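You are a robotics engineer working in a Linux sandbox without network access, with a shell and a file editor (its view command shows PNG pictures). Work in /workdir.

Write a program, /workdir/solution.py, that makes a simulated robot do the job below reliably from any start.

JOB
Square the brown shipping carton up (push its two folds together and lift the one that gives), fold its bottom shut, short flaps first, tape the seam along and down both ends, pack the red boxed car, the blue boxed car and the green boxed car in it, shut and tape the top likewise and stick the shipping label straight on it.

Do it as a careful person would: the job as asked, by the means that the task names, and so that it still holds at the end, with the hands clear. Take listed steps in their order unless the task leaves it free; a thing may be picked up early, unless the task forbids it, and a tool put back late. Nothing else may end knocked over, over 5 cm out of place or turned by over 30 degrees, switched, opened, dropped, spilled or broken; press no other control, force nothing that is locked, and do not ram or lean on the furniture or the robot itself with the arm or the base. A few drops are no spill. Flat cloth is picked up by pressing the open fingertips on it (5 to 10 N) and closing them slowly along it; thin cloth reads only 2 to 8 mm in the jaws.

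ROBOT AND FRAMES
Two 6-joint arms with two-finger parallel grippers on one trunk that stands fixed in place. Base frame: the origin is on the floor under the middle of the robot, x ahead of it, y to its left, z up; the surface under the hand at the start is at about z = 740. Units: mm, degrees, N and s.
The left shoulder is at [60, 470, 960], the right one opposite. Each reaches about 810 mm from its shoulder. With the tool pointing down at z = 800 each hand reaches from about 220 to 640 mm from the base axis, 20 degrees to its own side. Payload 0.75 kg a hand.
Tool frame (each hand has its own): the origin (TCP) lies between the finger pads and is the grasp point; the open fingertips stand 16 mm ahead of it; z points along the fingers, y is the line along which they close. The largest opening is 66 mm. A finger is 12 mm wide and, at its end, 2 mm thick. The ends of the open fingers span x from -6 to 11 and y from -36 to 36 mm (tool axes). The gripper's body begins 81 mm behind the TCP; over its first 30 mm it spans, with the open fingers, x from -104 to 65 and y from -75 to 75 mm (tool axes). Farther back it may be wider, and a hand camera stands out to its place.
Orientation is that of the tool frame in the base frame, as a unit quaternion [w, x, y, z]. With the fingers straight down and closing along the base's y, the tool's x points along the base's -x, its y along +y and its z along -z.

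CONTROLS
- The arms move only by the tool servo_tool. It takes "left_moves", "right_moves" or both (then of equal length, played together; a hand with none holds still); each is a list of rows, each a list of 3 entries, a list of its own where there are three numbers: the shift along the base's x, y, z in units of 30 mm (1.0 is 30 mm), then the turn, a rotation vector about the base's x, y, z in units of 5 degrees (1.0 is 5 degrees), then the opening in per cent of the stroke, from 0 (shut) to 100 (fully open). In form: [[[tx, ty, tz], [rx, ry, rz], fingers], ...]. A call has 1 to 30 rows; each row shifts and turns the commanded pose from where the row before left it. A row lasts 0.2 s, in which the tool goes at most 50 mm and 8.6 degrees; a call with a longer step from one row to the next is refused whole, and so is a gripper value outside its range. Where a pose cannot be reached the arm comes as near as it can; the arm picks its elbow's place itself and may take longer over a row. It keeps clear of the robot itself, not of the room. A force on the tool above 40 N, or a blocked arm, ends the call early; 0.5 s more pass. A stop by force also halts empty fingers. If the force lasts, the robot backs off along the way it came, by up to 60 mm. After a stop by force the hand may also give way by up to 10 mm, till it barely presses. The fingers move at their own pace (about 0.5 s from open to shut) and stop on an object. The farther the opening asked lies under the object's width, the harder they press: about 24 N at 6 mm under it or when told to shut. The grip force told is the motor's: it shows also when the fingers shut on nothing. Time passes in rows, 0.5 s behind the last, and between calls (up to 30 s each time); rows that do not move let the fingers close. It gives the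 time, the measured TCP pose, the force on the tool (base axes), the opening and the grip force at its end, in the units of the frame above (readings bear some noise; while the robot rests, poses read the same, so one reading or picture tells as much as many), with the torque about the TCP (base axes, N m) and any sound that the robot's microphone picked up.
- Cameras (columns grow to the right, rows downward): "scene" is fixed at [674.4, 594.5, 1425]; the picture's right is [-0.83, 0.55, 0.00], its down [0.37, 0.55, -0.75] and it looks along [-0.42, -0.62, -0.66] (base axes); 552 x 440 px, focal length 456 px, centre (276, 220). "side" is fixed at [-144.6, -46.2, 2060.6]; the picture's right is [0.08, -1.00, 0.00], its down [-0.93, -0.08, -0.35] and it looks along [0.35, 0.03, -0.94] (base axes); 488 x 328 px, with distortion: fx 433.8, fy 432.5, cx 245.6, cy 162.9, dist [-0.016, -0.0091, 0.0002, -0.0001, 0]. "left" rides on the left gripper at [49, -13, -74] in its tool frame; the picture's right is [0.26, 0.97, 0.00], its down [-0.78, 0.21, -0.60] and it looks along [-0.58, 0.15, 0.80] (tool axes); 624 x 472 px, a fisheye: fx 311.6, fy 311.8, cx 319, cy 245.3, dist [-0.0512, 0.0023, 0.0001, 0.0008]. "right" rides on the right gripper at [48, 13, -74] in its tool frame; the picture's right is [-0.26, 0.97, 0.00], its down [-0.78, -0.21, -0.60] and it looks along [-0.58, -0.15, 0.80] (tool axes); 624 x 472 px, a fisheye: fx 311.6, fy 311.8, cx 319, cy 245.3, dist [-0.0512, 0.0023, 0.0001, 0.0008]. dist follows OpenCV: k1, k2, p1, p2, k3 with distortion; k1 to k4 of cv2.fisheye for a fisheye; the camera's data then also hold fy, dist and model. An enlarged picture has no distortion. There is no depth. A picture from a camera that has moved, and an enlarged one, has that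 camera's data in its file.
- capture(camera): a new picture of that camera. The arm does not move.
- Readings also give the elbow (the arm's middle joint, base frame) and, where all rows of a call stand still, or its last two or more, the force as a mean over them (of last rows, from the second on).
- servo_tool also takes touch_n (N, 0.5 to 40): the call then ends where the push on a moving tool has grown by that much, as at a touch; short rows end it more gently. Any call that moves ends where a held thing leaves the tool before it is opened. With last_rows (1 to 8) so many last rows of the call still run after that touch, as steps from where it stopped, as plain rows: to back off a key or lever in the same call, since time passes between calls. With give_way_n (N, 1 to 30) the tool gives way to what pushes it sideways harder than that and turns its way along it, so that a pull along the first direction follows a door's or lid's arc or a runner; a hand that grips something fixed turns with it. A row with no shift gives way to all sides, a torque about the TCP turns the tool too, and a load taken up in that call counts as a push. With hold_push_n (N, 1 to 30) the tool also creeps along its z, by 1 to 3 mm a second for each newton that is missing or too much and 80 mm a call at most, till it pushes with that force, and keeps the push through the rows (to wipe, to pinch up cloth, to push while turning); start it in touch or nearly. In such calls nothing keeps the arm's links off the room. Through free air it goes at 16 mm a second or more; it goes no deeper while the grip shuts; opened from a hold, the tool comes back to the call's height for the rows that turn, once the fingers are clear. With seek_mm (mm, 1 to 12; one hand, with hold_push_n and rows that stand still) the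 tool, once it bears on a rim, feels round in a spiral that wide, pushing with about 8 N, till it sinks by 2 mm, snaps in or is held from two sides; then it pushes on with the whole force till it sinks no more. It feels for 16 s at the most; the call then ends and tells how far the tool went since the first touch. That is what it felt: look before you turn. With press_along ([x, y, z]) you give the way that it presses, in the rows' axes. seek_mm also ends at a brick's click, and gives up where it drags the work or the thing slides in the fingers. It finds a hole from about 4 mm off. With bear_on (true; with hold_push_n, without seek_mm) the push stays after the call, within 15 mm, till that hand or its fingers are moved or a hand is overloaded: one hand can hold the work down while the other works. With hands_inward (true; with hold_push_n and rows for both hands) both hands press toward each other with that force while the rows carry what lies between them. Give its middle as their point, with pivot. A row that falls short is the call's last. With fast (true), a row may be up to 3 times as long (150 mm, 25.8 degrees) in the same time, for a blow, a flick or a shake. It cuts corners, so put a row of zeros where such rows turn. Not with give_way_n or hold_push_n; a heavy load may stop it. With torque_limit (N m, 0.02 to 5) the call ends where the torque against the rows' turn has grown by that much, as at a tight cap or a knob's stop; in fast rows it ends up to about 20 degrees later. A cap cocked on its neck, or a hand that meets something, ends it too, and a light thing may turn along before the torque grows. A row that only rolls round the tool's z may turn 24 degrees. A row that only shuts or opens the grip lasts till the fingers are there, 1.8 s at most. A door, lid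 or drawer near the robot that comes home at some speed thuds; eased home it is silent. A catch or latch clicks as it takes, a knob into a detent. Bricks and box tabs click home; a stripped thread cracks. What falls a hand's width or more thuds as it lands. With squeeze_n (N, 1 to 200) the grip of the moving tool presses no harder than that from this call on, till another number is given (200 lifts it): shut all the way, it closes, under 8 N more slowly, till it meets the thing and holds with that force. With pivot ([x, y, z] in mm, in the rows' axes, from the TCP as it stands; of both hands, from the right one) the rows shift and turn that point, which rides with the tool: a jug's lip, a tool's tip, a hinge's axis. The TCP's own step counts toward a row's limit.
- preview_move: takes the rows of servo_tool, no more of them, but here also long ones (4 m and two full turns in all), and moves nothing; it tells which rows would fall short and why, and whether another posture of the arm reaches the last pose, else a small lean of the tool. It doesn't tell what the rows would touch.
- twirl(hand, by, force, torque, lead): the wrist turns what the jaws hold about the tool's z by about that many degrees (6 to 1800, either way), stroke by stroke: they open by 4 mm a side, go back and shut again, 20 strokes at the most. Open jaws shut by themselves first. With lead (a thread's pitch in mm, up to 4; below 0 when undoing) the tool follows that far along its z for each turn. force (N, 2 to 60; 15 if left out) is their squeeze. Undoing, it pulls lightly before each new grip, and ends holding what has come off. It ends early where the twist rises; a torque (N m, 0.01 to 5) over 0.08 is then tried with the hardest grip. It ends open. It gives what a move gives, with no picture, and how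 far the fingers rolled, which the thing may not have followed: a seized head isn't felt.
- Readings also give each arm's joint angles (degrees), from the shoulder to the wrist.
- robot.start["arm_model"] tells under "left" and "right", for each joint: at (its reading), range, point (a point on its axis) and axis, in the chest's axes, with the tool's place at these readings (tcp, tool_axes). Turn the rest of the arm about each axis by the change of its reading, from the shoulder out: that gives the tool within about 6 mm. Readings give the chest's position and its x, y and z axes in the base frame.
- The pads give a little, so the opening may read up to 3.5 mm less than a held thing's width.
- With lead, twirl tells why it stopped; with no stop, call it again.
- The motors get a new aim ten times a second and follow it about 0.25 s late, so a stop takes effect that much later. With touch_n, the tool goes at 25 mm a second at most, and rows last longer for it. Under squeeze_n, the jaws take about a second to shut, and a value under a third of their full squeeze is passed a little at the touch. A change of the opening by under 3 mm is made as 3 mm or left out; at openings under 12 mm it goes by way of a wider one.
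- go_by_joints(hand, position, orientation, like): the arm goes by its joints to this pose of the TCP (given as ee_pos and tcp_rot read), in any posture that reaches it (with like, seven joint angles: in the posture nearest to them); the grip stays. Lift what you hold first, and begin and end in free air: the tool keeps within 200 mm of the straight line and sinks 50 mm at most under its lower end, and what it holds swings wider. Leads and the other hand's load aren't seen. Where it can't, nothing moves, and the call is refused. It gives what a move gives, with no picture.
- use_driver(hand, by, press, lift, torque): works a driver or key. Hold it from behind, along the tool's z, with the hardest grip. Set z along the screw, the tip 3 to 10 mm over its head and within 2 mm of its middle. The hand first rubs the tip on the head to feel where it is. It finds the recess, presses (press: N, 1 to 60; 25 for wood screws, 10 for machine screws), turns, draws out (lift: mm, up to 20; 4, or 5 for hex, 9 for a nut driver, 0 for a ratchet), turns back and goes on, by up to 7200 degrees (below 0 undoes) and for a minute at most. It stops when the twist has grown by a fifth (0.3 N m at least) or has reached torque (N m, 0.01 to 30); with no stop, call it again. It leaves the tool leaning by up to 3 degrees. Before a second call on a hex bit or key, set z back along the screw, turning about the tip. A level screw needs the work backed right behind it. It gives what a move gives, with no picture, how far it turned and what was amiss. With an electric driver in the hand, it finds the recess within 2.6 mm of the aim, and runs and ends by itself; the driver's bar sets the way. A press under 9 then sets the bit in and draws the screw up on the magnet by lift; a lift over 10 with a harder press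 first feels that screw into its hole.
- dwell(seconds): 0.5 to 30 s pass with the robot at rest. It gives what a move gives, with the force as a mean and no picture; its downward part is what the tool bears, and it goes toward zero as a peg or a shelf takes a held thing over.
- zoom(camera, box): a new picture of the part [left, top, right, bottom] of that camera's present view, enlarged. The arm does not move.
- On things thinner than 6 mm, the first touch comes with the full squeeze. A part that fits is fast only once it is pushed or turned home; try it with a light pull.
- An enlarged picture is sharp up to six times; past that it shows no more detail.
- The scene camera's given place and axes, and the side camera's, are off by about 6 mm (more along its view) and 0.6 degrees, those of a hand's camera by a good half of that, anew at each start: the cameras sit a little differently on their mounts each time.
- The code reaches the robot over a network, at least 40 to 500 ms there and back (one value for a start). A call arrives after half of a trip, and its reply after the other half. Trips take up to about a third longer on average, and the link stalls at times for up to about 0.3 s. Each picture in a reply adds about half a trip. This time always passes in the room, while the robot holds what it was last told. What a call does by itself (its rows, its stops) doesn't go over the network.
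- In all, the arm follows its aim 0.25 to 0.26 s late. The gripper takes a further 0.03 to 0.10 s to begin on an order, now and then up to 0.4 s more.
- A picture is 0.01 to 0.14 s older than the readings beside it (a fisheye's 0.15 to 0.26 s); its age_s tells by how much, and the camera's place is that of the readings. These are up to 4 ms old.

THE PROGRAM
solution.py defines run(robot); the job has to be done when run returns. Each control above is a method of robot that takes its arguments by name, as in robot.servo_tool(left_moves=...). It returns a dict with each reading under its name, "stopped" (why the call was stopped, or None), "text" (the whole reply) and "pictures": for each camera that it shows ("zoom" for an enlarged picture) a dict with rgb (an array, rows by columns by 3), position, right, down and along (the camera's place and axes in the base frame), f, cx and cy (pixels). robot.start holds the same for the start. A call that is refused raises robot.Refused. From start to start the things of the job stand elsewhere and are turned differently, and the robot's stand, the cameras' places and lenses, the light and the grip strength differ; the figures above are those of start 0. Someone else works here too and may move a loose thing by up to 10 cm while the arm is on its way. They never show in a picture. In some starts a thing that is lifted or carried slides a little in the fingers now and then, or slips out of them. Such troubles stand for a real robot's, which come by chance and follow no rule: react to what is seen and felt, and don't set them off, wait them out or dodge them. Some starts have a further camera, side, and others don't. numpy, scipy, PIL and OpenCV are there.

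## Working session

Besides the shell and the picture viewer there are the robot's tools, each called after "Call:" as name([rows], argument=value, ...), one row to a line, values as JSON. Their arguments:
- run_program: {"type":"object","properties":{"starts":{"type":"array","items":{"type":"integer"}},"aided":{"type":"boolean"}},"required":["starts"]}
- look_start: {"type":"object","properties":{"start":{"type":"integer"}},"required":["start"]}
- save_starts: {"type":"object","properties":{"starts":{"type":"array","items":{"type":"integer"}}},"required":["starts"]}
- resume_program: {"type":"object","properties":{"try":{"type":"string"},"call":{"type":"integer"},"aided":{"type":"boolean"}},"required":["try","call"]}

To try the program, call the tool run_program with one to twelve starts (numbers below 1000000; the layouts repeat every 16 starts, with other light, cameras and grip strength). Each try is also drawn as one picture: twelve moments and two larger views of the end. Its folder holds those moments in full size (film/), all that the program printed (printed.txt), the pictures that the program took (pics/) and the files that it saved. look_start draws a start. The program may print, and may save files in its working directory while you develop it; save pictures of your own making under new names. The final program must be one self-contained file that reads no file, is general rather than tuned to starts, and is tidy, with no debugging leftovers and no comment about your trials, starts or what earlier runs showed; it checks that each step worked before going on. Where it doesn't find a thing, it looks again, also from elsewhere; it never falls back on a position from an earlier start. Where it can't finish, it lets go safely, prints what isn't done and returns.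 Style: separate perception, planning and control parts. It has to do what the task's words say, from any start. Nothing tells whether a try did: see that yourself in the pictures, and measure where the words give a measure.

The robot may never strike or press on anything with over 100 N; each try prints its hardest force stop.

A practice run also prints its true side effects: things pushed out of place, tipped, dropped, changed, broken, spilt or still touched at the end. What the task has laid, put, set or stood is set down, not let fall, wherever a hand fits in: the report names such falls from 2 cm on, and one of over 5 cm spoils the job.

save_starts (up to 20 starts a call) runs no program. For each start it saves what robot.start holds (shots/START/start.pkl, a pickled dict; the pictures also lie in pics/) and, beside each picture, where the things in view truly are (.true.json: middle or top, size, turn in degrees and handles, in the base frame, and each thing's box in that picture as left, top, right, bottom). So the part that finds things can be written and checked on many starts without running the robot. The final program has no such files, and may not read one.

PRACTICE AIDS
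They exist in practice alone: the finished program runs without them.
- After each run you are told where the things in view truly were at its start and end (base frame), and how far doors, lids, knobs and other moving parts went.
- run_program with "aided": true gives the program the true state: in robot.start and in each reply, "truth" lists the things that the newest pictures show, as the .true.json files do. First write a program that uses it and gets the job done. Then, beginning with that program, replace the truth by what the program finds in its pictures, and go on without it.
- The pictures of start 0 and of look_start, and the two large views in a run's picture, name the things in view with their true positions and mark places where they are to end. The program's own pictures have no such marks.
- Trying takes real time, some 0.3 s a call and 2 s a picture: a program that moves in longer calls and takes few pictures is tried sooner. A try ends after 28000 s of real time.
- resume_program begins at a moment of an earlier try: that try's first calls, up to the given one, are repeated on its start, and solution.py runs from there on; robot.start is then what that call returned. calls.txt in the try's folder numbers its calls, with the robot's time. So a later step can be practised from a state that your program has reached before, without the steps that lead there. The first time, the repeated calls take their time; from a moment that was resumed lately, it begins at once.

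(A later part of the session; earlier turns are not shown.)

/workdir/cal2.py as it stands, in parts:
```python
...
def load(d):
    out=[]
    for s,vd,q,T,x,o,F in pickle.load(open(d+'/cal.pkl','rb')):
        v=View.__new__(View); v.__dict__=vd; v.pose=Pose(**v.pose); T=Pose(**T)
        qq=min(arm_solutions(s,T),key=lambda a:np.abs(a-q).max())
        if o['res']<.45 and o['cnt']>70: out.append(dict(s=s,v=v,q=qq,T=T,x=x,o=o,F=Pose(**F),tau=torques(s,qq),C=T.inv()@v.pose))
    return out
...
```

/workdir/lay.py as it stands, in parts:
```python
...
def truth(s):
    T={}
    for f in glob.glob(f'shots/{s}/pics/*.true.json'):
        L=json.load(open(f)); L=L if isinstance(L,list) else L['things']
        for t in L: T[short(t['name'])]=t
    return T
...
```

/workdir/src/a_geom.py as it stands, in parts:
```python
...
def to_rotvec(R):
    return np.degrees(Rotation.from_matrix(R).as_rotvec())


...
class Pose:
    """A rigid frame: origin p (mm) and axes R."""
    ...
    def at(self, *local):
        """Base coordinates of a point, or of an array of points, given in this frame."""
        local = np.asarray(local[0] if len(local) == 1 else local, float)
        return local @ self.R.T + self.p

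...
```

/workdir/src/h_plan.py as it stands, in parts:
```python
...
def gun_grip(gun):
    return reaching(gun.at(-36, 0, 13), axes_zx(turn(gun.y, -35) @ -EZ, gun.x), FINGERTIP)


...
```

```bash
cd /workdir && ls exp && for e in 26 27 32 36 37 38 39; do echo "#### e$e"; cat exp/e$e.py; done
```

```text
c1.py
e1.py
e10.py
e11.py
e12.py
e13.py
e14.py
e15.py
e16.py
e17.py
e18.py
e19.py
e2.py
e20.py
e21.py
e22.py
e23.py
e24.py
e25.py
e26.py
e27.py
e28.py
e29.py
e3.py
e30.py
e31.py
e32.py
e33.py
e34.py
e35.py
e36.py
e37.py
e38.py
e39.py
e4.py
e40.py
e41.py
e42.py
e43.py
e44.py
e45.py
e46.py
e47.py
e48.py
e49.py
e5.py
e50.py
e51.py
e52.py
e53.py
e54.py
e6.py
e7.py
e8.py
e9.py
fo.py
p1.py
sq.py
#### e26
def run(robot):
    rig=mkrig(robot,'033_start1/ck_table'); C=Pose(*rig.kw['C']); u,v=C.x,C.y; zl,zr=rig.kw['zl'],rig.kw['zr']; rig.kw['C']=C
    for a in rig.arms.values(): a.nose=tp
    s=rig.move(hands(C.at(-106,-10,zl),C.at(251,-10,zr+2.6),20,v),pushes={'left':0*EZ,'right':0*EZ},rest=1); rig.settle('left','right',within=0.6)
    l0,r0=C.at(-100,-10,zl-.5),C.at(245,-10,zr+2.6)
    s=rig.move(hands(l0+2*u,r0-2*u,20,v),speed=15,rest=1)
    s=rig.move(hands(l0,r0,20,v),pushes={'left':11*u-1*EZ,'right':-11*u},rest=1)
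    for th,f,lam in ((8,15,20),(16,14.5,20),(25,12,20),(35,8,22)):
        r=l0+200*u+turn(v,-th)@u*145; x=unit(r-l0)
        s=rig.move(hands(l0,r,lam,v,lam-th*.4),pushes={'left':f*x-1*EZ,'right':-f*x+.5*EZ},speed=30,rest=1); rep(rig,C,f'th{th} f{f}',s)
        if s: return
    for th,f,z,lam in ((45,6,60,20),(60,4.5,110,28),(75,4,150,38),(90,3.5,180,45)):
        m=C.at(60,-10,z); d=diag(th)
        s=rig.move(hands(m-u*d/2,m+u*d/2,lam,v),pushes={'left':f*u+.5*EZ,'right':-f*u+.5*EZ},speed=50,rest=1); rep(rig,C,f'th{th} f{f}',s)
        if s: return
    film(rig,C.at(70,0,160),cams=('left','right','scene'))
    mark(rig,'90',f=f)
#### e27
def run(robot):
    rig=mkrig(robot,'040_start1',84); C=rig.kw['C']; u,v=C.x,C.y; f=3.5
    def hold(th,z,lam,psi,f,speed=60,x=u):
        m=vec(440,20,740+z); d=diag(th); w=np.cross(EZ,x)
        return rig.move(hands(m-x*d/2,m+x*d/2,lam,turn(x,psi)@w),pushes={'left':f*x+.5*EZ,'right':-f*x+.5*EZ},speed=speed,spin=25,rest=1)
    for th,z,lam,psi,f in ((95,230,55,-15,3.5),(95,230,70,-40,3.5),(95,230,82,-65,3.5),(95,220,90,-90,3.5),(105,200,90,-90,3.2),(110,160,90,-90,3.0)):
        s=hold(th,z,lam,psi,f); rep(rig,C,f'th{th} f{f} psi{psi}',s); log('   ',rig.left.posture,rig.right.posture)
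        if s: return
    film(rig,C.at(70,0,160),cams=('left','right','scene'))
    s=hold(110,134,90,-90,3,30); rep(rig,C,'down',s); mark(rig,'down')
    for th,f in ((105,1.5),(100,0),(90,0),(75,0),(55,0)):
        s=hold(th,134,90,-90,f,30); rep(rig,C,f'th{th} f{f}',s)
    film(rig,C.at(70,0,160),cams=('left','right','scene'))
    mark(rig,'free')
#### e32
def run(robot):
    rig=mkrig(robot,'041_start1',95); C=rig.kw['C']; u,v=C.x,C.y
    def hold(th,z,f,speed=60,x=heading(-78)):
        m=vec(425,20,740+z); d=diag(th); w=np.cross(EZ,x)
        return rig.move(hands(m-x*d/2,m+x*d/2,90,-EZ),pushes={'left':f*x+.5*EZ,'right':-f*x+.5*EZ},speed=speed,spin=25,rest=1)
    for th,z,f in ((105,190,3.2),(124,180,3.2),(135,175,3.2),(115,165,2),(102,152,1),(92,150,0),(40,150,0)):
        s=hold(th,z,f); rep(rig,C,f'th{th} f{f}',s)
        if s: return
    B=tbox(rig); log(B.p,yaw_of(B.x)); rig.things['carton']=Box(B,(215,160,253))
    E={'left':-1,'right':1}; tq=vec(3.2,0,17)
    P=lambda al,r,lam: {k:tip_pose(short_tip(B,e,al,r),axes_zx(turn(B.y,e*lam)@-EZ,EZ-e*B.x),tq).advanced(-5.8*abs(np.sin(np.radians(90-al-lam)))) for k,e in E.items()}
    N=lambda al,f: {k:f*(-e*B.x*np.cos(np.radians(al))-EZ*np.sin(np.radians(al))) for k,e in E.items()}
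    for k in SIDES:
        rig.arms[k].nose=tq; tight(rig,k,P(-15,55,80)[k]); rig.go(k,P(-15,55,80)[k],grip=50)
    rig.settle(*SIDES); mark(rig,'short',B=B); angles(rig)
    def rp(tag,s): log(tag,rig.robot.n,[(B.R.T@(a.pose.p-a.aim.p)).round() for a in rig.arms.values()],[(B.R.T@a.felt()).round() for a in rig.arms.values()],int(rig.room('left',('carton',)).gaps(rig.left.posture)[-1]),s or ''); angles(rig)
    for al,r,lam,f in ((0,55,80,0),(8,55,76,5),(20,55,66,5),(40,55,48,5),(65,53,30,5),(90,50,20,5)):
        s=rig.move(P(al,r,lam),pushes=N(al,f),speed=40,rest=1); rp(f'a{al}',s)
        if s: return
    film(rig,B.p,220,cams=('left','scene')); mark(rig,'90')
    rig.move({k:[P(60,53,30)[k],P(20,55,40)[k]] for k in E},pushes=N(0,0),speed=60,rest=2); rp('rel',s)
    s=rig.move({k:[P(60,42,30)[k],P(90,38,33)[k],P(110,33,33)[k],P(130,30,33)[k]] for k in E},pushes=N(110,8),speed=40,rest=2); rp('a130',s)
    film(rig,B.p,220,cams=('left','scene'))
    rig.move({k:[P(90,38,33)[k],P(60,42,33)[k],P(20,45,40)[k]] for k in E},pushes=N(0,0),speed=60,rest=2); rp('rel',s)
    mark(rig,'end'); angles(rig)
#### e36
def run(robot):
    rig=mkrig(robot,'048_start1',133); rim=see_rim(rig)
    for a in rig.arms.values(): a.nose=TIP_MIDDLE
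    F={'left':Flap(rim,-rim.x,False),'right':Flap(rim,rim.x,False)}
    s=strokes(rig,F,[(92,42,28,5),(112,40,29,6),(134,38,29,8)],speed=40,rest=1); rp(rig,rim,'over',s)
    rig.note(rig.robot.dwell(seconds=10)); rp(rig,rim,'dwelt',s)
    s=strokes(rig,F,[(100,40,29,3),(50,42,29,0)],speed=60); rig.move({k:a.aim.advanced(-70) for k,a in rig.arms.items()},rest=1); rp(rig,rim,'free',s)
    rig.go('left',rest_joints('left')); rim=see_rim(rig)
    # turn
    near=Flap(rim,-rim.y,True); R=axes_zx(turn(rim.y,22)@-EZ,rim.x); grip=reaching(near.crease+EZ*48,R)
    tight(rig,'right',grip.advanced(-50)); rig.go('right',grip.advanced(-50),grip=45,rest=2); rig.settle('right')
    s=rig.move({'right':grip},speed=80,rest=1); s=rig.move(grips={'right':0},rest=3); rp(rig,rim,'pinch',s)
    goal=Pose((385,-25,rim.p[2]),rot_z(-28)); rel=rim.inv()@grip
    s=rig.move({'right':[rim.toward(goal,k)@rel for k in np.linspace(0,1,8)[1:]]},speed=60,spin=20,rest=2); rp(rig,goal,'turned',s); rig.settle('right'); 
    rig.move(grips={'right':40},rest=2); rig.move({'right':rig.right.aim.advanced(-60)}); rp(rig,goal,'let go',s)
    if len(sys.argv)>0 and 'dry' in sys.argv[0]: rim=goal; rig.things['carton']=standing_box(rim)
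    else: rim=see_rim(rig)
    near,far=Flap(rim,-rim.y,True),Flap(rim,rim.y,True)
    tight(rig,'right',near.hand(-20,60,80,True,20)); rig.go('right',near.hand(-20,60,80,True,20),grip=0,rest=2); rig.settle('right')
    hold=lambda z: reaching(rim.at(0,24,z),axes_zx(turn(rim.y,-7-max(0,z-28)*.2)@turn(rim.x,-5)@-EZ,-rim.y))
    tight(rig,'left',hold(100)); tight(rig,'left',hold(0)); rig.go('left',hold(95),grip=66,rest=2); rig.move({'left':hold(28)},rest=2); rig.settle('left',within=1)
    mark(rig,'above',rim=rim); film(rig,rim.p,200,cams=('left','scene'))
    s=rig.move({'left':hold(-8)},pushes={'left':-6*EZ},speed=40,rest=2); rp(rig,rim,'hold',s); film(rig,rim.p,200,cams=('left','scene'))
    for al,r,lam,f in ((0,60,80,0),(12,60,75,2),(30,60,62,5),(50,58,52,6),(70,55,50,6),(90,50,50,7)):
        s=rig.move({'right':near.hand(al,r,lam,True,20),'left':hold(-8)},pushes={'right':f*near.inward(al),'left':-6*EZ-0.7*f*np.cos(np.radians(al))*rim.y},speed=40,rest=1); rp(rig,rim,f'near{al}',s)
        if s: return
    film(rig,rim.p,200,cams=('left','scene')); mark(rig,'near')
    s=rig.move({'left':hold(95)},pushes={'left':0*EZ}); rig.things['carton']=standing_box(rim)
    s=rig.move({'right':near.hand(90,48,50,True,20)},pushes={'right':-10*EZ}); rp(rig,rim,'left up',s)
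    tight(rig,'left',far.hand(-20,60,80)); rig.go('left',far.hand(-20,60,80),grip=50,rest=2); rig.settle('left')
    s=rig.move({'right':near.hand(90,48,17,True,20)},rest=1); rp(rig,rim,'right steep',s)
    for al,r,lam,f in ((0,60,80,0),(12,60,75,2),(30,60,62,5),(50,58,55,6),(70,55,55,6),(90,50,55,7)):
        s=rig.move({'left':far.hand(al,r,lam),'right':near.hand(90,48,17,True,20)},pushes={'left':f*far.inward(al),'right':-11*EZ+0.7*f*np.cos(np.radians(al))*rim.y},speed=40,rest=1); rp(rig,rim,f'far{al}',s)
        if s: return
    film(rig,rim.p,200,cams=('left','scene')); mark(rig,'both')
#### e37
def run(robot):
    rig=mkrig(robot,'053_start1',161); rim=see_rim(rig)
    near,far=Flap(rim,-rim.y,True),Flap(rim,rim.y,True)
    tight(rig,'right',near.hand(-20,60,80,True,20)); rig.go('right',near.hand(-20,60,80,True,20),grip=0,rest=2)
    tight(rig,'left',far.hand(-20,60,80)); rig.go('left',far.hand(-20,60,80),grip=50,rest=2); rig.settle(*SIDES); mark(rig,'sym',rim=rim)
    for al,r,lam,f in ((0,60,80,0),(8,60,78,5),(17,60,72,7),(19,60,70,10),(21,60,70,14)):
        s=rig.move({'left':far.hand(al,r,lam),'right':near.hand(al,r,lam,True,20)},pushes={'left':f*far.inward(al),'right':f*near.inward(al)},speed=15,rest=3); rp(rig,rim,f'sym{al}',s)
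        if s: return
    film(rig,rim.p,200,cams=('left','scene'))
#### e38
def run(robot):
    rig=mkrig(robot,'054_start1',175); rim=rig.kw['rim']
    near,far=Flap(rim,-rim.y,True),Flap(rim,rim.y,True)
    def go(al,r,lam,f,**k):
        s=rig.move({'left':far.hand(al,r,lam),'right':near.hand(al,r,lam,True,20)},pushes={'left':f*far.inward(al),'right':f*near.inward(al)},**k); rp(rig,rim,f'sym{al} {f}',s); return s
    go(21,60,70,11,speed=15,rest=1)
    for k in range(4):
        rig.note(rig.robot.dwell(seconds=6)); rp(rig,rim,'dwell')
    for k in range(4):
        go(21,60,70,6,rest=1); go(24,60,70,14,rest=2)
    for al,r,lam,f in ((35,60,58,8),(50,58,52,7),(70,55,50,7),(90,50,50,8)):
        if go(al,r,lam,f,speed=30,rest=1): return
    mark(rig,'shut')
    film(rig,rim.p,200,cams=('left','scene'))
#### e39
def run(robot):
    rig=mkrig(robot,'055_start1',210); rim=rig.kw['rim']
    near,far=Flap(rim,-rim.y,True),Flap(rim,rim.y,True)
    rig.note(rig.robot.dwell(seconds=8))
    rig.move({'left':[far.hand(50,55,50),far.hand(25,70,50).advanced(-30)],'right':[near.hand(50,55,50,True,20),near.hand(25,70,50,True,20).advanced(-30)]},pushes={k:0*EZ for k in SIDES},speed=60,rest=1); rp(rig,rim,'rel')
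    rig.things['carton']=standing_box(rim,46)
    H=take_gun(rig); log(H.p,H.R.round(2))
    hold=lambda z,u=-55: reaching(rim.at(u,0,z),axes_zx(turn(rim.y,-18)@-EZ,-rim.x))
    tight(rig,'left',hold(60)); rig.go('left',hold(60),grip=54,rest=2); rig.settle('left')
    s=rig.move({'left':hold(3)},pushes={'left':-19*EZ},speed=30,rest=2); rp(rig,rim,'hold',s); rig.things['carton']=standing_box(rim,3)
    T=lambda u,z,phi: gun_pose(rim,H,u,z,phi)
    tight(rig,'right',T(140,-45,92)); rig.go('right',T(140,-45,92),rest=2,pace=.7); H=true_hold(rig) if 'dry' not in sys.argv[0] else H; log(H.p,H.R.round(2))
    rig.move({'right':T(135,-45,92)},rest=2); rig.settle('right'); mark(rig,'gun',H=H); tg(rig)
    film(rig,rim.at(100,0,0),150,('right','left','scene','side'))
    s=rig.move({'right':T(116.3,-45,92)},speed=30,rest=1); rp(rig,rim,'touch',s)
    s=rig.move(pushes={'right':-4*rim.x},rest=2); rp(rig,rim,'press',s); tg(rig); tape_truth(rig)
    s=rig.move({'right':T(116.3,-5,92)},speed=25,rest=1); rp(rig,rim,'up',s); tg(rig); tape_truth(rig)
    film(rig,rim.at(100,0,0),150,('right','left','scene','side'))
    s=rig.move({'right':[T(115,5,90),T(110,12,90),T(100,14.4,90)]},pushes={'right':-6*EZ},speed=20,rest=1); rp(rig,rim,'edge',s)
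    s=rig.move({'right':T(60,14.4,85)},pushes={'right':-10*EZ},speed=25,rest=1); rp(rig,rim,'top',s); tg(rig); tape_truth(rig)
    film(rig,rim.at(100,0,0),150,('right','left','scene','side')); mark(rig,'top')
```

```bash
cd /workdir && for e in 43 45 50 51 53 54; do echo "#### e$e"; cat exp/e$e.py; done; cat exp/c1.py; cat tl.py; cat dry.py; cat v1.py
```

```text
#### e43
def run(robot):
    rig=mkrig(robot,'056_start1',234); rim=rig.kw['rim']; H=rig.kw['H']; X=rim.x; L,R=rig.left,rig.right
    T=lambda u,z,phi: gun_pose(rim,H,u,z,phi)
    def mv(tag,path,push,left=None,speed=25,**k):
        s=rig.move({'right':path},pushes={'right':push,**({} if left is None else {'left':left})},speed=speed,spin=15,rest=1,**k); rp(rig,rim,tag,s,False)
        if s or R.pose.gap(R.aim)[0]>30: raise Trouble(s)
    mv('near',T(130,-50,99),0*X)
    mv('touch',T(116.3,-50,99),-7*X,-22*EZ+2*X)
    mv('up',T(116.3,-25,96),-7*X+2*EZ)
    mv('up',T(116.3,-4,93),-7*X+2*EZ)
    mv('ease',T(116.3,-1,92),-2.5*X+2*EZ,-19*EZ)
    off=rim.local(R.pose.at(R.nose))[0]-116.3; log('off',off)
    g=H.at(-34,0,29); G=Pose(g,H.R); H=G@Pose((0,0,0),rot_z(-np.degrees(off/172)))@G.inv()@H; R.nose=H.at(ROLLER); R.burden=gun_balls(H); rig.kw['H']=H
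    mv('same',T(116.3,0,90),-2.5*X+2*EZ)
    mv('edge',[T(115,10,88),T(110,18,86)],-2*X+2*EZ)
    mv('over',[T(93,18,84)],-2*X+1*EZ)
    mv('on',[T(93,14.4,82)],-1.5*X-9*EZ); mark(rig,'on'); film(rig,rim.at(100,0,0),100,('left',))
    mv('top',T(45,14.4,78),-2*X-10*EZ); angles(rig)
    rig.move(pushes={'right':-10*EZ-.5*X})
    s=rig.move({'left':L.aim.advanced(-60)},pushes={'left':0*EZ},rest=1); rp(rig,rim,'left off',s); mark(rig,'top')
    lean=turn(rim.R@heading(120+90),22)@EZ
    hold=lambda z: reaching(rim.at(50,55,z),axes_zx(-lean,-rim.y))
    tight(rig,'left',hold(60)); rig.go('left',hold(60).shifted(rim.y*50),grip=0,rest=2)
    mv('mid',T(-20,14.4,52),-2*X-10*EZ); angles(rig)
    rig.move({'left':hold(30)},rest=1); rig.settle('left'); s=rig.move({'left':hold(3)},pushes={'left':-16*EZ},speed=30,rest=1); rp(rig,rim,'hold2',s); mark(rig,'hold2')
    film(rig,rim.at(0,0,0),130,('left','scene'))
    mv('end',T(-96,14.4,35),-2*X-9*EZ); angles(rig)
    mv('off',[T(-110,12,30),T(-122,2,28),T(-124,-8,26)],-1*X-2*EZ,-20*EZ)
    mv('wall',T(-116.3,-8,26),7*X-2*EZ,-22*EZ-2*X)
    film(rig,rim.at(-100,0,0),130,('left','scene')); mark(rig,'wall')
    mv('down',T(-116.3,-48,26),7*X-2*EZ); tg(rig)
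    film(rig,rim.at(-100,0,0),130,('scene','side')); mark(rig,'down')
    for phi in (34,42,50,58): mv(f'phi{phi}',T(-116.3,-48,phi),7*X-2*EZ)
    film(rig,rim.at(-100,0,0),130,('scene','side'))
    mv('ease',T(-120,-48,58),0*X,-19*EZ); mv('away',T(-160,-48,58),0*X); angles(rig); tape_truth(rig)
    film(rig,rim.at(-100,0,0),130,('scene','side')); mark(rig,'away')
#### e45
def run(robot):
    rig=mkrig(robot,'065_start1',313); rim=see_rim(rig); L,R=rig.left,rig.right; rig.things.pop('red tape gun',0); rig.things.update(gun_boxes(rig.kw['G']))
    station=Pose((380,-30,0),rot_z(-28)); body=set_on_table(Pose(rim.p,rim.R@rot_y(180)))
    for a in rig.arms.values(): a.nose=TIP_MIDDLE
    best=None
    t0=time.time()
    for x,y,yaw,sense in [(x,y,yaw,sense) for x in (370,400) for y in (-30,10) for yaw in (-15,0,12) for sense in (1,-1)]:
        turns=quarter_turns(body,Pose((x,y,0),rot_z(yaw)),sense)
        sc=[[rig.best_posture(k,[t.hand(k,0,0,25)]+t.path(k)+[t.hand(k,1,0,25)],('carton',),50)[1] for k in SIDES] for t in turns]
        m=np.min(sc)+np.mean(sc)/4
        if best is None or m>best[0]: best=(m,turns); station=Pose((x,y,0),rot_z(yaw)); log('plan',x,y,yaw,sense,np.array(sc).ravel())
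    log('plan',time.time()-t0)
    for t in best[1]:
        rig.things['carton']=body_box(t.body)
        for k in SIDES:
            q,_=rig.best_posture(k,[t.hand(k,0,0,25)]+t.path(k),('carton',),50); rig.go(k,q,grip=50,rest=2)
        rig.settle(*SIDES); P=lambda sh,f,up=0: {k:f*t.inward(k,sh)+up*EZ for k in SIDES}
        s=rig.move({k:t.hand(k,0) for k in SIDES},speed=40); s=rig.move(pushes=P(0,8),rest=2); rp(rig,station,'press',s)
        s=rig.move({k:t.path(k)[:1] for k in SIDES},pushes=P(0,8,.6),speed=50,rest=1); rp(rig,station,'lift',s)
        s=rig.move({k:t.path(k)[1:] for k in SIDES},pushes=P(1,8,.6),speed=70,spin=25,rest=1); rp(rig,station,'turned',s); film(rig,t.goal.p,200)
        s=rig.move({k:t.hand(k,1,-2) for k in SIDES},pushes=P(1,7),speed=30,rest=1); rp(rig,station,'down',s)
        rig.move(pushes=P(1,0),rest=1); s=rig.move({k:t.hand(k,1,5,25) for k in SIDES},speed=40,rest=1); rp(rig,station,'free',s)
    rig.things['carton']=body_box(t.goal); rig.kw['upright']=True; see_rim(rig); mark(rig,'upright'); film(rig,t.goal.p,200)
    rim=Pose(vec(*station.p[:2],RIM_ON_BOTTOM),station.R) if 'dry' in sys.argv[0] else see_rim(rig)
    if rim.y[1]<0: rim=rim@Pose(R=rot_z(180))
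    F={'left':Flap(rim,rim.y,True),'right':Flap(rim,-rim.y,True)}
    def inner(k,al,r,lean,gap=0):
        f=F[k]; return reaching(f.face(al,r)+(3.8+gap)*f.inward(al),axes_zx(turn(f.along,lean)@-EZ,-f.out),BACK_EDGE)
    for k in SIDES:
        rig.arms[k].nose=BACK_EDGE; q,sc=rig.best_posture(k,[inner(k,0,90,14,20),inner(k,0,58,14,20),inner(k,-45,58,25)],('carton',),50); log('plan',q,sc); rig.go(k,q,grip=50,rest=2)
    rig.settle(*SIDES); s=rig.move({k:inner(k,0,58,14,20) for k in SIDES},speed=60,rest=1); rp(rig,rim,'in',s); film(rig,rim.p,200)
    for al,lean,f in ((8,14,0),(0,14,5),(-20,16,6),(-45,25,6)):
        s=rig.move({k:inner(k,al,58,lean) for k in SIDES},pushes={k:-f*F[k].inward(al) for k in SIDES},speed=30,rest=1); rp(rig,rim,f'out{al}',s)
    film(rig,rim.p,200)
    s=rig.move({k:[inner(k,-15,60,14,12),inner(k,-10,100,14,10)] for k in SIDES},pushes={k:0*EZ for k in SIDES},speed=50,rest=1); rp(rig,rim,'rel',s)
    mark(rig,'spread',rim=rim); film(rig,rim.p,200)
#### e50
def run(robot):
    rig=mkrig(robot,'067_start1',382); rim=rig.kw['rim']; L,R=rig.left,rig.right; L.nose=R.nose=TIP_MIDDLE
    rig.things.pop('carton'); rig.things.update(open_carton_boxes(rim,-20))
    rig.go('right',rest_joints('right'))
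    for k,name in enumerate(('red','blue','green')):
      for attempt in range(3):
        C=tcar(rig,name); key=name+' boxed car'; best=(None,-99,None); rig.things[key]=Box(C,CAR)
        for flip in (0,180):
            c=C@Pose(R=rot_z(flip)); P=car_grip(c); q,sc=rig.best_posture('left',[P.advanced(-60),P,P.shifted(0,0,80)],(key,'table'),66)
            if sc>best[1]: best=(q,sc,c)
        q,sc,c=best; P=car_grip(c)
        rig.go('left',q,grip=66,rest=2); rig.settle('left',within=1)
        s=rig.move({'left':P},speed=60,rest=1); rig.settle('left'); rig.move(grips={'left':40},rest=3)
        rig.things.pop(key); held=P.inv()@c; L.burden=Box(held,CAR).balls(); L.load=(0.06,held.p)
        rig.move({'left':P.shifted(0,0,80)},speed=80,rest=1); tcar(rig,name)
        if DRY or rig.robot.truth[key]['tilt']<6: break
        film(rig,c.p,120,('left',)); rig.move({'left':P.shifted(0,0,1)},speed=30,rest=2); tcar(rig,name); L.load=None; L.burden=L.burden[:0]; rig.move(grips={'left':66},rest=2); rig.move({'left':P.advanced(-60)})
      path=[car_grip(berth(rim,k,h)) for h in (190,70,0 if k<2 else 9)]
      q,sc=rig.best_posture('left',path,('table',),56); rig.go('left',q,rest=2); rig.settle('left')
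      s=rig.move({'left':path[1]},speed=100,rest=2); rig.settle('left'); rp(rig,rim,'over',s,False); tcar(rig,name)
      s=rig.move({'left':path[2]},speed=50,rest=2); rp(rig,rim,'down',s,False)
      L.load=None; L.burden=L.burden[:0]; s=rig.move(grips={'left':66 if k<2 else 57},rest=2)
      s=rig.move({'left':[L.aim.advanced(-25),car_grip(berth(rim,k,120))]},speed=80,rest=1); rp(rig,rim,'out',s); log('    at',rim.local(tcar(rig,name).p))
    for n in list(rig.things):
        if n.startswith('carton '): 'leaflet' in n or rig.things.pop(n)
    rig.things['carton']=standing_box(rim); rig.go('left',rest_joints('left')); film(rig,rim.p,170,('scene','side')); mark(rig,'packed')
    rim=pinch_turn(rig,rim,Pose((410,10,rim.p[2]),rot_z(-100)),-20); mark(rig,'across',rim=rim)
    F={'left':Flap(rim,-rim.x,False),'right':Flap(rim,rim.x,False)}
    for k in SIDES: tight(rig,k,F[k].hand(-15,55,80)); rig.go(k,F[k].hand(-15,55,80),grip=50,rest=2)
    rig.settle(*SIDES)
    for st_ in ((0,55,80,0),(8,55,76,5),(20,55,66,5),(40,55,48,5),(65,53,30,5),(92,42,28,5),(112,40,29,6),(134,38,29,8)):
        s=strokes(rig,F,[st_],speed=40,rest=1)
        if s or st_[0]>100: rp(rig,rim,f'short{st_}',s)
    rig.note(rig.robot.dwell(seconds=10)); rp(rig,rim,'dwelt',s)
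    s=strokes(rig,F,[(100,40,29,3),(50,42,29,0)],speed=60); rig.move({k:a.aim.advanced(-70) for k,a in rig.arms.items()},rest=1); rp(rig,rim,'free',s)
    rig.go('left',rest_joints('left')); film(rig,rim.p,170,('scene','side'))
    if not DRY: r=see_rim(rig); rim=r if r.x@rim.x>0 else r@Pose(R=rot_z(180))
    rim=pinch_turn(rig,rim,Pose((390,-25,rim.p[2]),rot_z(-28)),-20); mark(rig,'station',rim=rim)
    near,far=Flap(rim,-rim.y,True),Flap(rim,rim.y,True)
    tight(rig,'right',near.hand(-38,60,80,True,20)); rig.go('right',near.hand(-38,60,80,True,20),grip=0,rest=2)
    tight(rig,'left',far.hand(-38,60,80)); rig.go('left',far.hand(-38,60,80),grip=50,rest=2); rig.settle(*SIDES); mark(rig,'sym',rim=rim)
    def go(al,r,lam,f,**k):
        s=rig.move({'left':far.hand(al,r,lam),'right':near.hand(al,r,lam,True,20)},pushes={'left':f*far.inward(al),'right':f*near.inward(al)},**k); rp(rig,rim,f'sym{al} {f}',s); return s
    for st_ in ((-20,60,80,0),(-10,60,80,5),(8,60,78,5),(17,60,72,7),(21,60,70,11),(24,60,70,14)): go(*st_,speed=20,rest=1)
    for k in range(4):
        rig.note(rig.robot.dwell(seconds=6)); rp(rig,rim,'dwell')
    film(rig,rim.p,170,('scene','left')); mark(rig,'jam')
#### e51
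def run(robot):
    rig=mkrig(robot,'074_start1',537); rim=rig.kw['rim']; X=rim.x; L,R=rig.left,rig.right
    near,far=Flap(rim,-rim.y,True),Flap(rim,rim.y,True)
    def go(al,r,lam,f,**k):
        s=rig.move({'left':far.hand(al,r,lam),'right':near.hand(al,r,lam,True,20)},pushes={'left':f*far.inward(al),'right':f*near.inward(al)},**k); al>80 and rp(rig,rim,f'sym{al} {f}',s); return s
    for a in ((35,60,58,8),(50,58,52,7),(70,55,50,7),(90,50,50,8)): go(*a,speed=30,rest=1)
    rig.note(rig.robot.dwell(seconds=8))
    rig.move({'left':[far.hand(50,55,50),far.hand(25,70,50).advanced(-30)],'right':[near.hand(50,55,50,True,20),near.hand(25,70,50,True,20).advanced(-30)]},pushes={k:0*EZ for k in SIDES},speed=60,rest=1); rp(rig,rim,'rel')
    if not DRY: rim=see_rim(rig); X=rim.x
    rig.things['carton']=standing_box(rim,46)
    for n in list(rig.things):
        if n.startswith('gun'): rig.things.pop(n)
    H=take_gun(rig)
    hold=lambda z,u=-55: reaching(rim.at(u,0,z),axes_zx(turn(rim.y,-18)@-EZ,-rim.x))
    tight(rig,'left',hold(60)); rig.go('left',hold(60),grip=54,rest=2); rig.settle('left')
    s=rig.move({'left':hold(3)},pushes={'left':-19*EZ},speed=30,rest=2); rp(rig,rim,'hold',s); rig.things['carton']=standing_box(rim,3)
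    T=lambda u,z,phi: gun_pose(rim,H,u,z,phi)
    tight(rig,'right',T(140,-45,95)); rig.go('right',T(140,-45,95),rest=2,pace=.7); H=true_hold(rig) if not DRY else H; log(H.p,H.R.round(2))
    rig.move({'right':T(135,-45,97)},rest=2); rig.settle('right'); mark(rig,'gun',H=H,rim=rim); film(rig,rim.at(110,0,0),130,('right','left','scene','side'))
    def mv(tag,path,push,left=None,speed=25,**k):
        s=rig.move({'right':path},pushes={'right':push,**({} if left is None else {'left':left})},speed=speed,spin=15,rest=1,**k); rp(rig,rim,tag,s,False)
        if DRY: tight(rig,'right',R.aim,('carton',))
        if s or R.pose.gap(R.aim)[0]>30: raise Trouble(s)
    mv('near',T(130,-42,99),0*X)
    mv('touch',T(116.3,-42,99),-7*X,-22*EZ+2*X)
    mv('up',T(116.3,-25,96),-7*X+2*EZ)
    mv('up',T(116.3,-4,93),-7*X+2*EZ)
    mv('ease',T(116.3,-1,92),-2.5*X+2*EZ,-19*EZ)
    off=rim.local(R.pose.at(R.nose))[0]-116.3; log('off',off)
    g=H.at(-34,0,29); G=Pose(g,H.R); H=G@Pose((0,0,0),rot_z(-np.degrees(off/172)))@G.inv()@H; R.nose=H.at(ROLLER); R.burden=gun_balls(H); rig.kw['H']=H
    mv('same',T(116.3,0,90),-2.5*X+2*EZ)
    mv('edge',[T(115,10,88),T(110,18,86)],-2*X+2*EZ)
    mv('over',[T(93,18,84)],-2*X+1*EZ)
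    mv('on',[T(93,14.4,82)],-1.5*X-9*EZ); mark(rig,'on'); film(rig,rim.at(100,0,0),100,('left',))
    mv('top',T(45,14.4,78),-2*X-10*EZ); angles(rig)
    rig.move(pushes={'right':-10*EZ-.5*X})
    s=rig.move({'left':L.aim.advanced(-60)},pushes={'left':0*EZ},rest=1); rp(rig,rim,'left off',s); mark(rig,'top')
    lean=turn(rim.R@heading(120+90),22)@EZ
    hold=lambda z: reaching(rim.at(50,55,z),axes_zx(-lean,-rim.y))
    tight(rig,'left',hold(60)); rig.go('left',hold(60).shifted(rim.y*50),grip=0,rest=2)
    mv('mid',T(-20,14.4,56),-2*X-10*EZ); angles(rig)
    rig.move({'left':hold(30)},rest=1); rig.settle('left'); s=rig.move({'left':hold(3)},pushes={'left':-16*EZ},speed=30,rest=1); rp(rig,rim,'hold2',s); mark(rig,'hold2')
    mv('end',T(-96,14.4,42),-2*X-9*EZ); angles(rig)
    mv('off',[T(-110,12,40),T(-122,2,38),T(-124,-8,37)],-1*X-2*EZ,-20*EZ)
    mv('wall',T(-116.3,-8,37),7*X-2*EZ,-22*EZ-2*X); mark(rig,'wall')
    mv('down',T(-116.3,-36,37),7*X-2*EZ); tg(rig)
    film(rig,rim.at(-100,0,0),130,('scene',)); mark(rig,'down')
    mv('ease',T(-121,-36,40),0*X,-19*EZ); mv('away',[T(-150,-10,45),T(-175,50,50)],0*X,speed=50); angles(rig); tape_truth(rig)
    rig.move({'left':L.aim.advanced(-60)},pushes={'left':0*EZ}); rig.go('left',rest_joints('left')); H=true_hold(rig) if not DRY else H
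    P=rig.kw['G']@H.inv(); rig.go('right',P.shifted(0,0,60),rest=2,pace=.7); rig.settle('right'); rig.move({'right':P},pushes={'right':-3*EZ},speed=30,rest=2)
    R.load=None; R.burden=R.burden[:0]; R.nose=TIP_MIDDLE; rig.move(grips={'right':45},pushes={'right':0*EZ},rest=2); rig.move({'right':R.aim.advanced(-70)}); rig.things.update(gun_boxes(rig.kw['G']))
    rig.go('right',rest_joints('right')); angles(rig); film(rig,rim.p,170,('scene','side')); mark(rig,'taped')
#### e53
def run(robot):
    rig=mkrig(robot,'075_start1',630); t=rig.robot.truth['carton leaflet'] if 'carton leaflet' in rig.robot.truth else rig.robot.truth['leaflet']; R=rig.right
    F=Pose(t['centre'],rot_z(t['yaw'])); rig.right.grip=66
    spy(rig,'right',F.at(0,-70,-85),F.R@vec(0,-1,.7),'f00',190)
    Lb=tlab(rig); best=(None,-99)
    for cam in (1,-1):
        P=reaching(Lb.at(0,-43,0),axes_zx(turn(Lb.x,-33)@Lb.y,cam*Lb.x)); q,sc=rig.best_posture('right',[P.shifted(-40*Lb.y),P,P.shifted(0,0,100)],('label',),22); log('plan',q,sc)
        if sc>best[1]: best=(q,sc,P)
    q,sc,P=best; rig.go('right',q,grip=22,rest=2); rig.settle('right',within=1); mark(rig,'before',P=P,Lb=Lb); film(rig,Lb.p,110,('right',))
    rig.move({'right':P},speed=40,rest=2); rig.settle('right',within=1); st(rig,'at',None,('right',)); film(rig,Lb.p,110,('right','scene')); tlab(rig)
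    rig.move(grips={'right':0},rest=3); st(rig,'shut',None,('right',)); film(rig,Lb.p,110,('right','scene')); tlab(rig)
    rig.move({'right':P.shifted(0,0,30)},speed=30,rest=2); st(rig,'up',None,('right',)); film(rig,Lb.p,110,('right','scene')); tlab(rig)
    rig.move({'right':P.shifted(0,0,100)},speed=50,rest=2); st(rig,'up',None,('right',)); film(rig,Lb.at(0,0,70),130,('right','scene')); tlab(rig); mark(rig,'held')
#### e54
def run(robot):
    rig=mkrig(robot,'078_start1',662); L,R=rig.left,rig.right; rim=rig.kw['rim']; cam=np.sign(rig.kw['P'].x@rig.kw['Lb'].x)
    S=rim@Pose((0,-10,2.2)); log('plan',R.posture,cam)
    def hold(y,z,pitch=17): return reaching(S.at(0,y,z),axes_zx(turn(S.x,-pitch)@S.y,cam*S.x))
    press=lambda y,z,x=0: reaching(S.at(x,y,z),axes_zx(turn(rim.y,-25)@-EZ,-rim.x))
    R.burden=Box.between(Pose(),(-35,-28,17),(41,28,115)).balls()
    q,sc=rig.best_posture('right',[hold(-30,90),hold(-43,5)],('carton',),0); log('plan',q,sc); rig.go('right',q,rest=2,pace=.6); rig.settle('right'); R.burden=R.burden[:0]
    log(S.local(tlab(rig).p)); film(rig,rim.p,130,('right','scene')); snap(rig,'side','f00',vec(800,0,810),110)
    for y,z in ((-30,55),(-34,40),(-40,24),(-42,12)):
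        s=rig.move({'right':hold(y,z)},speed=30,rest=2); rp(rig,rim,f'lay{z}',s,False); log(S.local(tlab(rig).p)); film(rig,rim.p,130,('scene',))
    q,sc=rig.best_posture('left',[press(22,50),press(22,0),press(-30,0)],('carton',),34); log('plan',q,sc); rig.go('left',q,grip=34,rest=2); rig.settle('left'); mark(rig,'laid',S=S,cam=cam)
    s=rig.move({'left':press(22,0)},speed=40,rest=1); s=rig.move(pushes={'left':-8*EZ},rest=1); rp(rig,rim,'press',s,False); film(rig,rim.p,130,('left',)); log(S.local(tlab(rig).p))
    s=rig.move({'right':hold(-42,12)},grips={'right':14},speed=30,rest=2); rp(rig,rim,'open',s,False); film(rig,rim.p,130,('right','scene'))
    s=rig.move({'right':hold(-85,12)},speed=25,rest=2); rp(rig,rim,'back',s,False); film(rig,rim.p,130,('right','scene')); log(S.local(tlab(rig).p))
    rig.move({'right':R.aim.advanced(-60)}); mark(rig,'free'); s=rig.move({'left':press(-32,0)},speed=30,rest=2); rp(rig,rim,'wipe',s,False)
    rig.move({'left':press(-32,60)},pushes={'left':0*EZ}); rig.go('left',rest_joints('left')); log(S.local(tlab(rig).p)); film(rig,rim.p,130,('right','scene')); mark(rig,'label'); log(rig.robot.truth['shipping label'])
def run(robot):
    rig=mkrig(robot); C,views=survey(rig); T=rig.robot.truth
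    for k,v in enumerate(views): dump_view(v,f'a{k:02d}{v.camera}')
    for c in rig.cameras: dump_view(rig.look(c),'b'+c)
    tthings(rig); mark(rig,'surveyed',C=C); t=T.get('carton'); t and log('true',t['centre'],t['yaw'],C.local(t['centre']))
    for side,names in (('left',('red boxed car','blue boxed car','green boxed car')),('right',('red tape gun','shipping label'))):
        a=rig.arms[side]
        for n in names:
            try:
                rig.robot.capture(camera='side') if n not in T and 'side' in rig.cameras else None
                q=view_posture(rig.room(side),a.posture,vec(*T[n]['centre']),200 if 'gun' not in n else 280,65)
                rig.go(side,q,rest=2); dump_view(rig.look(side),'c'+n.split()[0 if 'car' in n else -1]); tthings(rig)
            except Exception as e: log('fail',n,repr(e))
        rig.go(side,rest_joints(side),rest=2)
    pickle.dump(dict(T=dict(T),C=_enc(C),err={k:a.errors.values for k,a in rig.arms.items()}),open('layout.pkl','wb')); log(sorted(k for k in T if 'flap' not in k and 'wall' not in k)); mark(rig,'end')
import sys,glob,os,json
exec(''.join(open(f).read() for f in sorted(glob.glob('/workdir/src/[a-z]_*.py')))+open('/workdir/src/dev.py').read())
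def rectify(v, frame, xr, yr, scale=2):
    xs=np.arange(xr[0],xr[1],1/scale); ys=np.arange(yr[1],yr[0],-1/scale)
    X,Y=np.meshgrid(xs,ys); P=frame.at(np.stack([X,Y,0*X],-1))
    px=v.pixels(P).astype(np.float32)
    return cv2.remap(v.rgb,px[...,0],px[...,1],cv2.INTER_CUBIC)
def grid(ims,cols,out='m.png',w=None):
    if w: ims=[cv2.resize(i,(w,int(i.shape[0]*w/i.shape[1])),interpolation=cv2.INTER_AREA) for i in ims]
    H=max(i.shape[0] for i in ims);W=max(i.shape[1] for i in ims); rows=(len(ims)+cols-1)//cols
    M=np.zeros((H*rows,W*cols,3),np.uint8)
    for k,i in enumerate(ims): M[(k//cols)*H:(k//cols)*H+i.shape[0],(k%cols)*W:(k%cols)*W+i.shape[1]]=i
    Image.fromarray(M).save(out)
def ruled(v,F,xr,yr,scale,step=10,gamma=1):
    im=rectify(v,F,xr,yr,scale); im=(255*(im/255)**gamma).astype(np.uint8); o=im.copy()
    for x in range(int(np.ceil(xr[0]/step))*step,xr[1],step):
        X=int((x-xr[0])*scale); cv2.line(o,(X,0),(X,9999),(255,0,0) if x==0 else (0,255,255),1)
    for y in range(int(np.ceil(yr[0]/step))*step,yr[1],step):
        Y=int((yr[1]-y)*scale); cv2.line(o,(0,Y),(9999,Y),(255,0,0) if y==0 else (0,255,255),1)
    im=cv2.addWeighted(im,.75,o,.25,0)
    for x in range(int(np.ceil(xr[0]/step/2))*step*2,xr[1],step*2): cv2.putText(im,str(x),(int((x-xr[0])*scale),10),0,.35,(255,255,0))
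    for y in range(int(np.ceil(yr[0]/step/2))*step*2,yr[1],step*2): cv2.putText(im,str(y),(0,int((yr[1]-y)*scale)),0,.35,(255,255,0))
    return im
def last(): return sorted(glob.glob('/workdir/runs/*'))[-1]+'/'
def layout(d):
    L=pickle.load(open(d+'/layout.pkl','rb')); L['C']=_dec(L['C']); L['V']={os.path.basename(f)[:-5]:read_view(f) for f in sorted(glob.glob(d+'/*.view'))}
    W={}
    for n,v in L['V'].items():
        if v.table_tint is None: v.table_tint=W[v.camera]=W[v.camera] if v.camera in W else table_tint(v)
    return L
def tpose(t): return Pose(t['centre'],rot_z(t['yaw']))
def tgun(t):
    c,h=vec(*t['centre']),vec(*t['handles'][0]); R=rot_z(t['yaw']); return Pose((c+h)/2-R@vec(-47,8.5,29),R)

def overlay(v,shape,frame,bal=None,crop=True,size=300):
    im=v.rgb.copy() if bal is None else cv2.cvtColor((127+127*ballot(v,bal)).astype(np.uint8),cv2.COLOR_GRAY2RGB); K=3
    im=cv2.resize(im,None,fx=K,fy=K,interpolation=cv2.INTER_CUBIC); A=[]
    for part in shape:
        for px in v.pixels(frame.at(part.rings)): cv2.polylines(im,[np.int32((px+.5)*K)],True,(255,0,255),1,cv2.LINE_AA); A.append(px)
    if crop:
        A=np.concatenate(A).clip(0,v.size); c=(A.min(0)+A.max(0))/2; h=max(np.ptp(A,axis=0).max()/2+15,30)
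        im=cv2.getRectSubPix(im,(int(2*h*K),)*2,tuple(map(float,c*K))); im=cv2.resize(im,(size,size),interpolation=cv2.INTER_AREA)
    return im
"""kinematic dry run of solution.py's run() from a stored state: catches crashes and unreachable poses"""
import sys,os,pickle,numpy as np,traceback
os.makedirs('/tmp/dry',exist_ok=True); src=open('/workdir/solution.py').read(); os.chdir('/tmp/dry')
if os.path.exists('states.pkl'): os.remove('states.pkl')
G={}; exec(src,G); Pose=G['Pose']
class Mock:
    class Refused(Exception): pass
    def __init__(s): s.t=0; s.rig=None
    def reply(s):
        r={'stopped':None,'text':'','clock':round(s.t,1)}
        for k,a in s.rig.arms.items():
            T=G['arm_chain'](k,a.posture)[2]
            r.update({k+'_ee_pos':T.p,k+'_tcp_rot':G['to_quat'](T.R),k+'_joint angles':np.insert(a.posture,2,0),k+'_ft_force':[0,0,0],k+'_moment':[0,0,0],k+'_opening':a.grip,k+'_finger_force':0})
        return r
    def servo_tool(s,**k):
        s.t+=.7+.2*len(k.get('left_moves',k.get('right_moves')))
        for n,a in s.rig.arms.items():
            q=a.posture; m=min(G['joint_margin'](q),q[2]-20,abs(q[4])-6); room=s.rig.room(n,('carton',)); g=room.gaps(q)
            if n+'_moves' in k and (m<2 or g.min()<3): print('  WARN t=%.0f'%s.t,n,q.round(),(room.names+['arm'])[g.argmin()],round(g.min()))
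        return s.reply()
    def dwell(s,**k): return s.reply()
    def go_by_joints(s,hand,like,**k): print("  swing",hand,G["nearest_joints"](hand,s.rig.arms[hand].reading,s.rig.arms[hand].posture).round(),np.delete(like,2).round()); s.rig.arms[hand].posture=np.delete(like,2); return s.reply()
    def capture(s,**k): return {'truth':list(s.rig.robot.truth.values())}
m=Mock()
real=G['mkrig']
def mk(robot,ck=None,call=None):
    z={'stopped':None,'text':'','clock':0,'pictures':{}}
    for k in('left','right'): z.update({k+'_ee_pos':[300,0,1000],k+'_tcp_rot':[0,0,1,0],k+'_joint angles':[0]*7,k+'_ft_force':[0,0,0],k+'_opening':66})
    robot.start=z; rig=real(robot,ck,call); m.rig=rig; rig.note(m.reply()); return rig
G['mkrig']=mk
for f in('film','snap','zoomh','angles','tg'): G[f]=lambda *a,**k:None
G['log']=(lambda *a:print(*a)) if len(sys.argv)>1 else (lambda *a: print(*a) if str(a[0]).startswith(('tight','plan')) else None)
try: G['run'](m); print('dry ok',round(m.t),'s')
except Exception: print(''.join(traceback.format_exc().splitlines(True)[-7:]))
from tl import *
ims=[]
for d in sorted(glob.glob('runs/08[01]_*')):
    L=layout(d); T=L['T']; V=L['V']; B=[v for n,v in V.items() if n[0]=='b' and n!='bside']; out=d[-2:]; t0=time.time()
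    c=T['carton']; g=L['C'].inv(); gauge=Pose(L['C'].p,L['C'].R)@Pose(c['centre'][:2]+[740],rot_z(c['yaw'])).inv()
    def err(f,t,per=360): t=gauge@t; return f"{(f.p-t.p)[:2].round().astype(int)}{wrap(yaw_of(f.x)-yaw_of(t.x),per):.0f}"
    for n,shape,h,yaws,t,per in [(n,car_shape(n),761.5,range(0,180,10),tpose(T[n+' boxed car']),180) for n in('red','blue','green')]+[('gun',GUN,740,range(0,360,8),tgun(T['red tape gun']),360),('label',FEEDER,815,range(-180,0,8),tpose(T['shipping label']),360)]:
        f=spot(B,shape,h,yaws); W=[V['c'+n]]; F=fit_on_table(W,shape,f); out+=f' | {n} {err(f,t,per)} {err(F.frame,t,per)} {F.agreement:.2f}'
        if d[-2:] in sys.argv: ims.append(overlay(W[0],shape,F.frame))
    F=find_leaflet(B); out+=f' | lf {F.frame.p[:2].round()} {yaw_of(F.frame.x):.0f} {F.agreement:.2f}'
    if 'leaflet' in T: out+=f" true {tpose(T['leaflet']).local(F.frame.p)[:2].round()} {T['leaflet']['yaw']:.0f}"
    if d[-2:] in sys.argv: ims.append(overlay(V['bscene'],LEAFLET,F.frame))
    print(out,'%.0fs'%(time.time()-t0))
ims and grid(ims,6)
```

```bash
cd /workdir && cat lay.py && python3 - <<'E'
from tl import *
import lay
for s in range(16):
    T=lay.truth(s)
    print(s,' '.join(f"{k.split()[0][:2] if 'car' in k and 'carton' not in k else k.split()[-1][:3]}({t['centre'][0]:.0f},{t['centre'][1]:.0f};{t['yaw']:.0f})" for k,t in T.items() if 'centre' in t and any(w in k for w in('boxed','gun','shipping label','leaflet')) or k in('carton','brown shipping carton')))
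H=pickle.load(open('H.pkl','rb')); H=Pose(*H) if isinstance(H,tuple) else H
N=gun_grip(Pose())@H; print(N.p,to_rotvec(N.R), N.at(PINCH)-PINCH)
E
grep -n "def take_gun" -A16 old/src1/*.py exp/*.py old/*.py 2>/dev/null | cut -d- -f3- | head -40; ls old old/src1
```

```text
from tl import *
def truth(s):
    T={}
    for f in glob.glob(f'shots/{s}/pics/*.true.json'):
        L=json.load(open(f)); L=L if isinstance(L,list) else L['things']
        for t in L: T[short(t['name'])]=t
    return T
if __name__=='__main__':
    ims=[]
    for s in range(16):
        T=truth(s); st_=pickle.load(open(f'shots/{s}/start.pkl','rb')); v=View(st_['pictures']['side'])
        sc=.4; F=Pose((0,0,740),rot_z(-90)); im=np.ascontiguousarray(rectify(v,F,(-560,560),(100,900),sc))
        px=lambda p:(np.stack([(-p[...,1]+560)*sc,(900-p[...,0])*sc],-1)).astype(np.int32)
        for k,t in T.items():
            if 'size' in t and 'centre' in t and any(w in k for w in('car','gun','feeder','leaflet')) and k!='carton':
                P=Pose(t['centre'],rot_z(t['yaw'])); a,b=t['size'][:2]
                cv2.polylines(im,[px(P.at(np.array([(-a,-b,0),(a,-b,0),(a,b,0),(-a,b,0)])/2))],True,(255,0,255),1)
        t=T.get('carton') or T['inside'];P=Pose(t['centre'],rot_z(t['yaw'])) if 'centre' in t else Pose(t['top'],rot_z(t['yaw']))@Pose((0,47,0))
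        cv2.polylines(im,[px(P.at(np.array([(-100,-126,0),(245,-126,0),(245,126,0),(-100,126,0)])))],True,(255,255,0),1)
        for x in (200,400,600): cv2.line(im,tuple(px(vec(x,560)).tolist()),tuple(px(vec(x,-560)).tolist()),(0,200,255),1)
        for y in (-200,0,200): cv2.line(im,tuple(px(vec(100,y)).tolist()),tuple(px(vec(900,y)).tolist()),(0,200,255),1)
        cv2.putText(im,str(s),(3,15),0,.6,(255,255,0),2); ims.append(im)
    grid(ims,4)
0 car(297,29;-61) re(226,232;85) bl(338,291;-85) gr(529,259;63) lab(430,-291;-77) lea(668,-101;-84)
1 car(495,66;-103) re(405,366;-53) bl(659,246;-18) gr(543,375;-80) lab(643,-376;-59)
2 car(384,182;-58) re(266,432;66) bl(566,397;73) gr(435,401;145) lab(587,-175;-87) gun(339,-209;-68)
3 re(436,219;-98) bl(334,365;173) gr(546,235;-79) lab(598,-407;-60)
4 car(396,104;-105) re(308,383;-74) bl(395,399;-92) gr(531,328;-60) lab(584,-281;-66) gun(405,-314;-72)
5 car(408,-8;-106) re(303,210;111) bl(410,213;-78) gr(550,184;-19) lab(558,-328;-95) gun(393,-443;-80)
6 car(340,126;-71) re(327,379;77) bl(433,349;-83) gr(528,276;80) lab(568,-198;-95) gun(385,-263;-76)
7 car(497,52;-98) re(245,134;-101) bl(378,247;-83) gr(567,296;70) lab(592,-358;-96) gun(315,-392;-68) lea(736,-24;-88)
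8 car(378,77;-94) re(311,351;-67) bl(420,283;87) gr(566,316;82) lab(557,-245;-60) gun(354,-334;-70)
9 car(379,103;-64) re(347,313;-91) bl(464,335;89) gr(599,337;-129) lab(571,-284;-86) gun(403,-301;-81)
10 car(382,57;-90) re(361,307;109) bl(472,301;-92) gr(662,250;-142) lab(531,-282;-99)
11 car(458,53;-96) re(325,276;-79) bl(458,332;110) gr(686,193;-168) lab(596,-418;-126)
12 car(374,-5;-97) re(241,247;-84) bl(469,177;89) gr(442,316;145) lab(527,-355;-97) lea(668,9;-92) gun(308,-381;-66)
13 car(459,152;-115) re(278,318;112) bl(385,369;-90) gr(575,412;74) lab(502,-176;-66)
14 car(361,111;-101) re(266,329;-86) bl(458,335;-95) gr(548,107;-98) lab(497,-310;-62) gun(309,-312;-73) lea(754,94;-88)
15 car(457,145;-103) re(367,376;-109) bl(466,371;-89) gr(628,326;-43) lab(639,-302;-127) gun(481,-297;-84)
[ -3.7   0.3 -21. ] [-0.  19.1 -0.1] [ 5.1  0.4 -8.7]
exp/fo.py:17:def take_gun(rig):
    G=true_gun(rig); log('G',G.p,yaw_of(G.x)); P=tip_pose(G.at(-34,0,13),axes_zx(turn(G.y,-35)@-EZ,G.x)); a=rig.right; a.nose=FINGERTIP
    rig.go('right',P.advanced(-70),grip=45,without=('red tape',),rest=2); rig.settle('right')
    rig.move({'right':P},speed=60,rest=1); rig.settle('right'); rig.move(grips={'right':0},rest=3); a.load=(0.25,(a.pose.inv()@G).at(10,10,25))
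    rig.move({'right':P.shifted(0,0,110)},speed=60,rest=2); rig.things.pop('red tape gun',None); rig.kw['G']=G
    if 'dry' in sys.argv[0]:
        H=Pose(*pickle.load(open('/workdir/H.pkl','rb'))); a.burden=gun_balls(H); a.nose=H.at(ROLLER); return H
    return true_hold(rig)
def gun_pose(rim,H,u,z,phi,v=0): return gun_at(rim.at(u,v,z),-rim.x,phi)@H.inv()
def tape_truth(rig):
    for c in ('side','scene'):
        rig.robot.capture(camera=c)
        for k,t in rig.robot.fresh.items():
            if 'tape' in k and 'gun' not in k: log('   TAPE',t)
def peek(rig,side,eye,at,name,h=110,without=()):
    best=None; a=rig.arms[side]; room=rig.room(side,without)
    for roll in range(0,360,15):
old:
src1

old/src1:
a_geom.py
b_cam.py
c_perc.py
d_shape.py
dev.py
f_space.py
g_post.py
h_fold.py
i_turn.py
j_pack.py
k_ctrl.py
p_job.py
```

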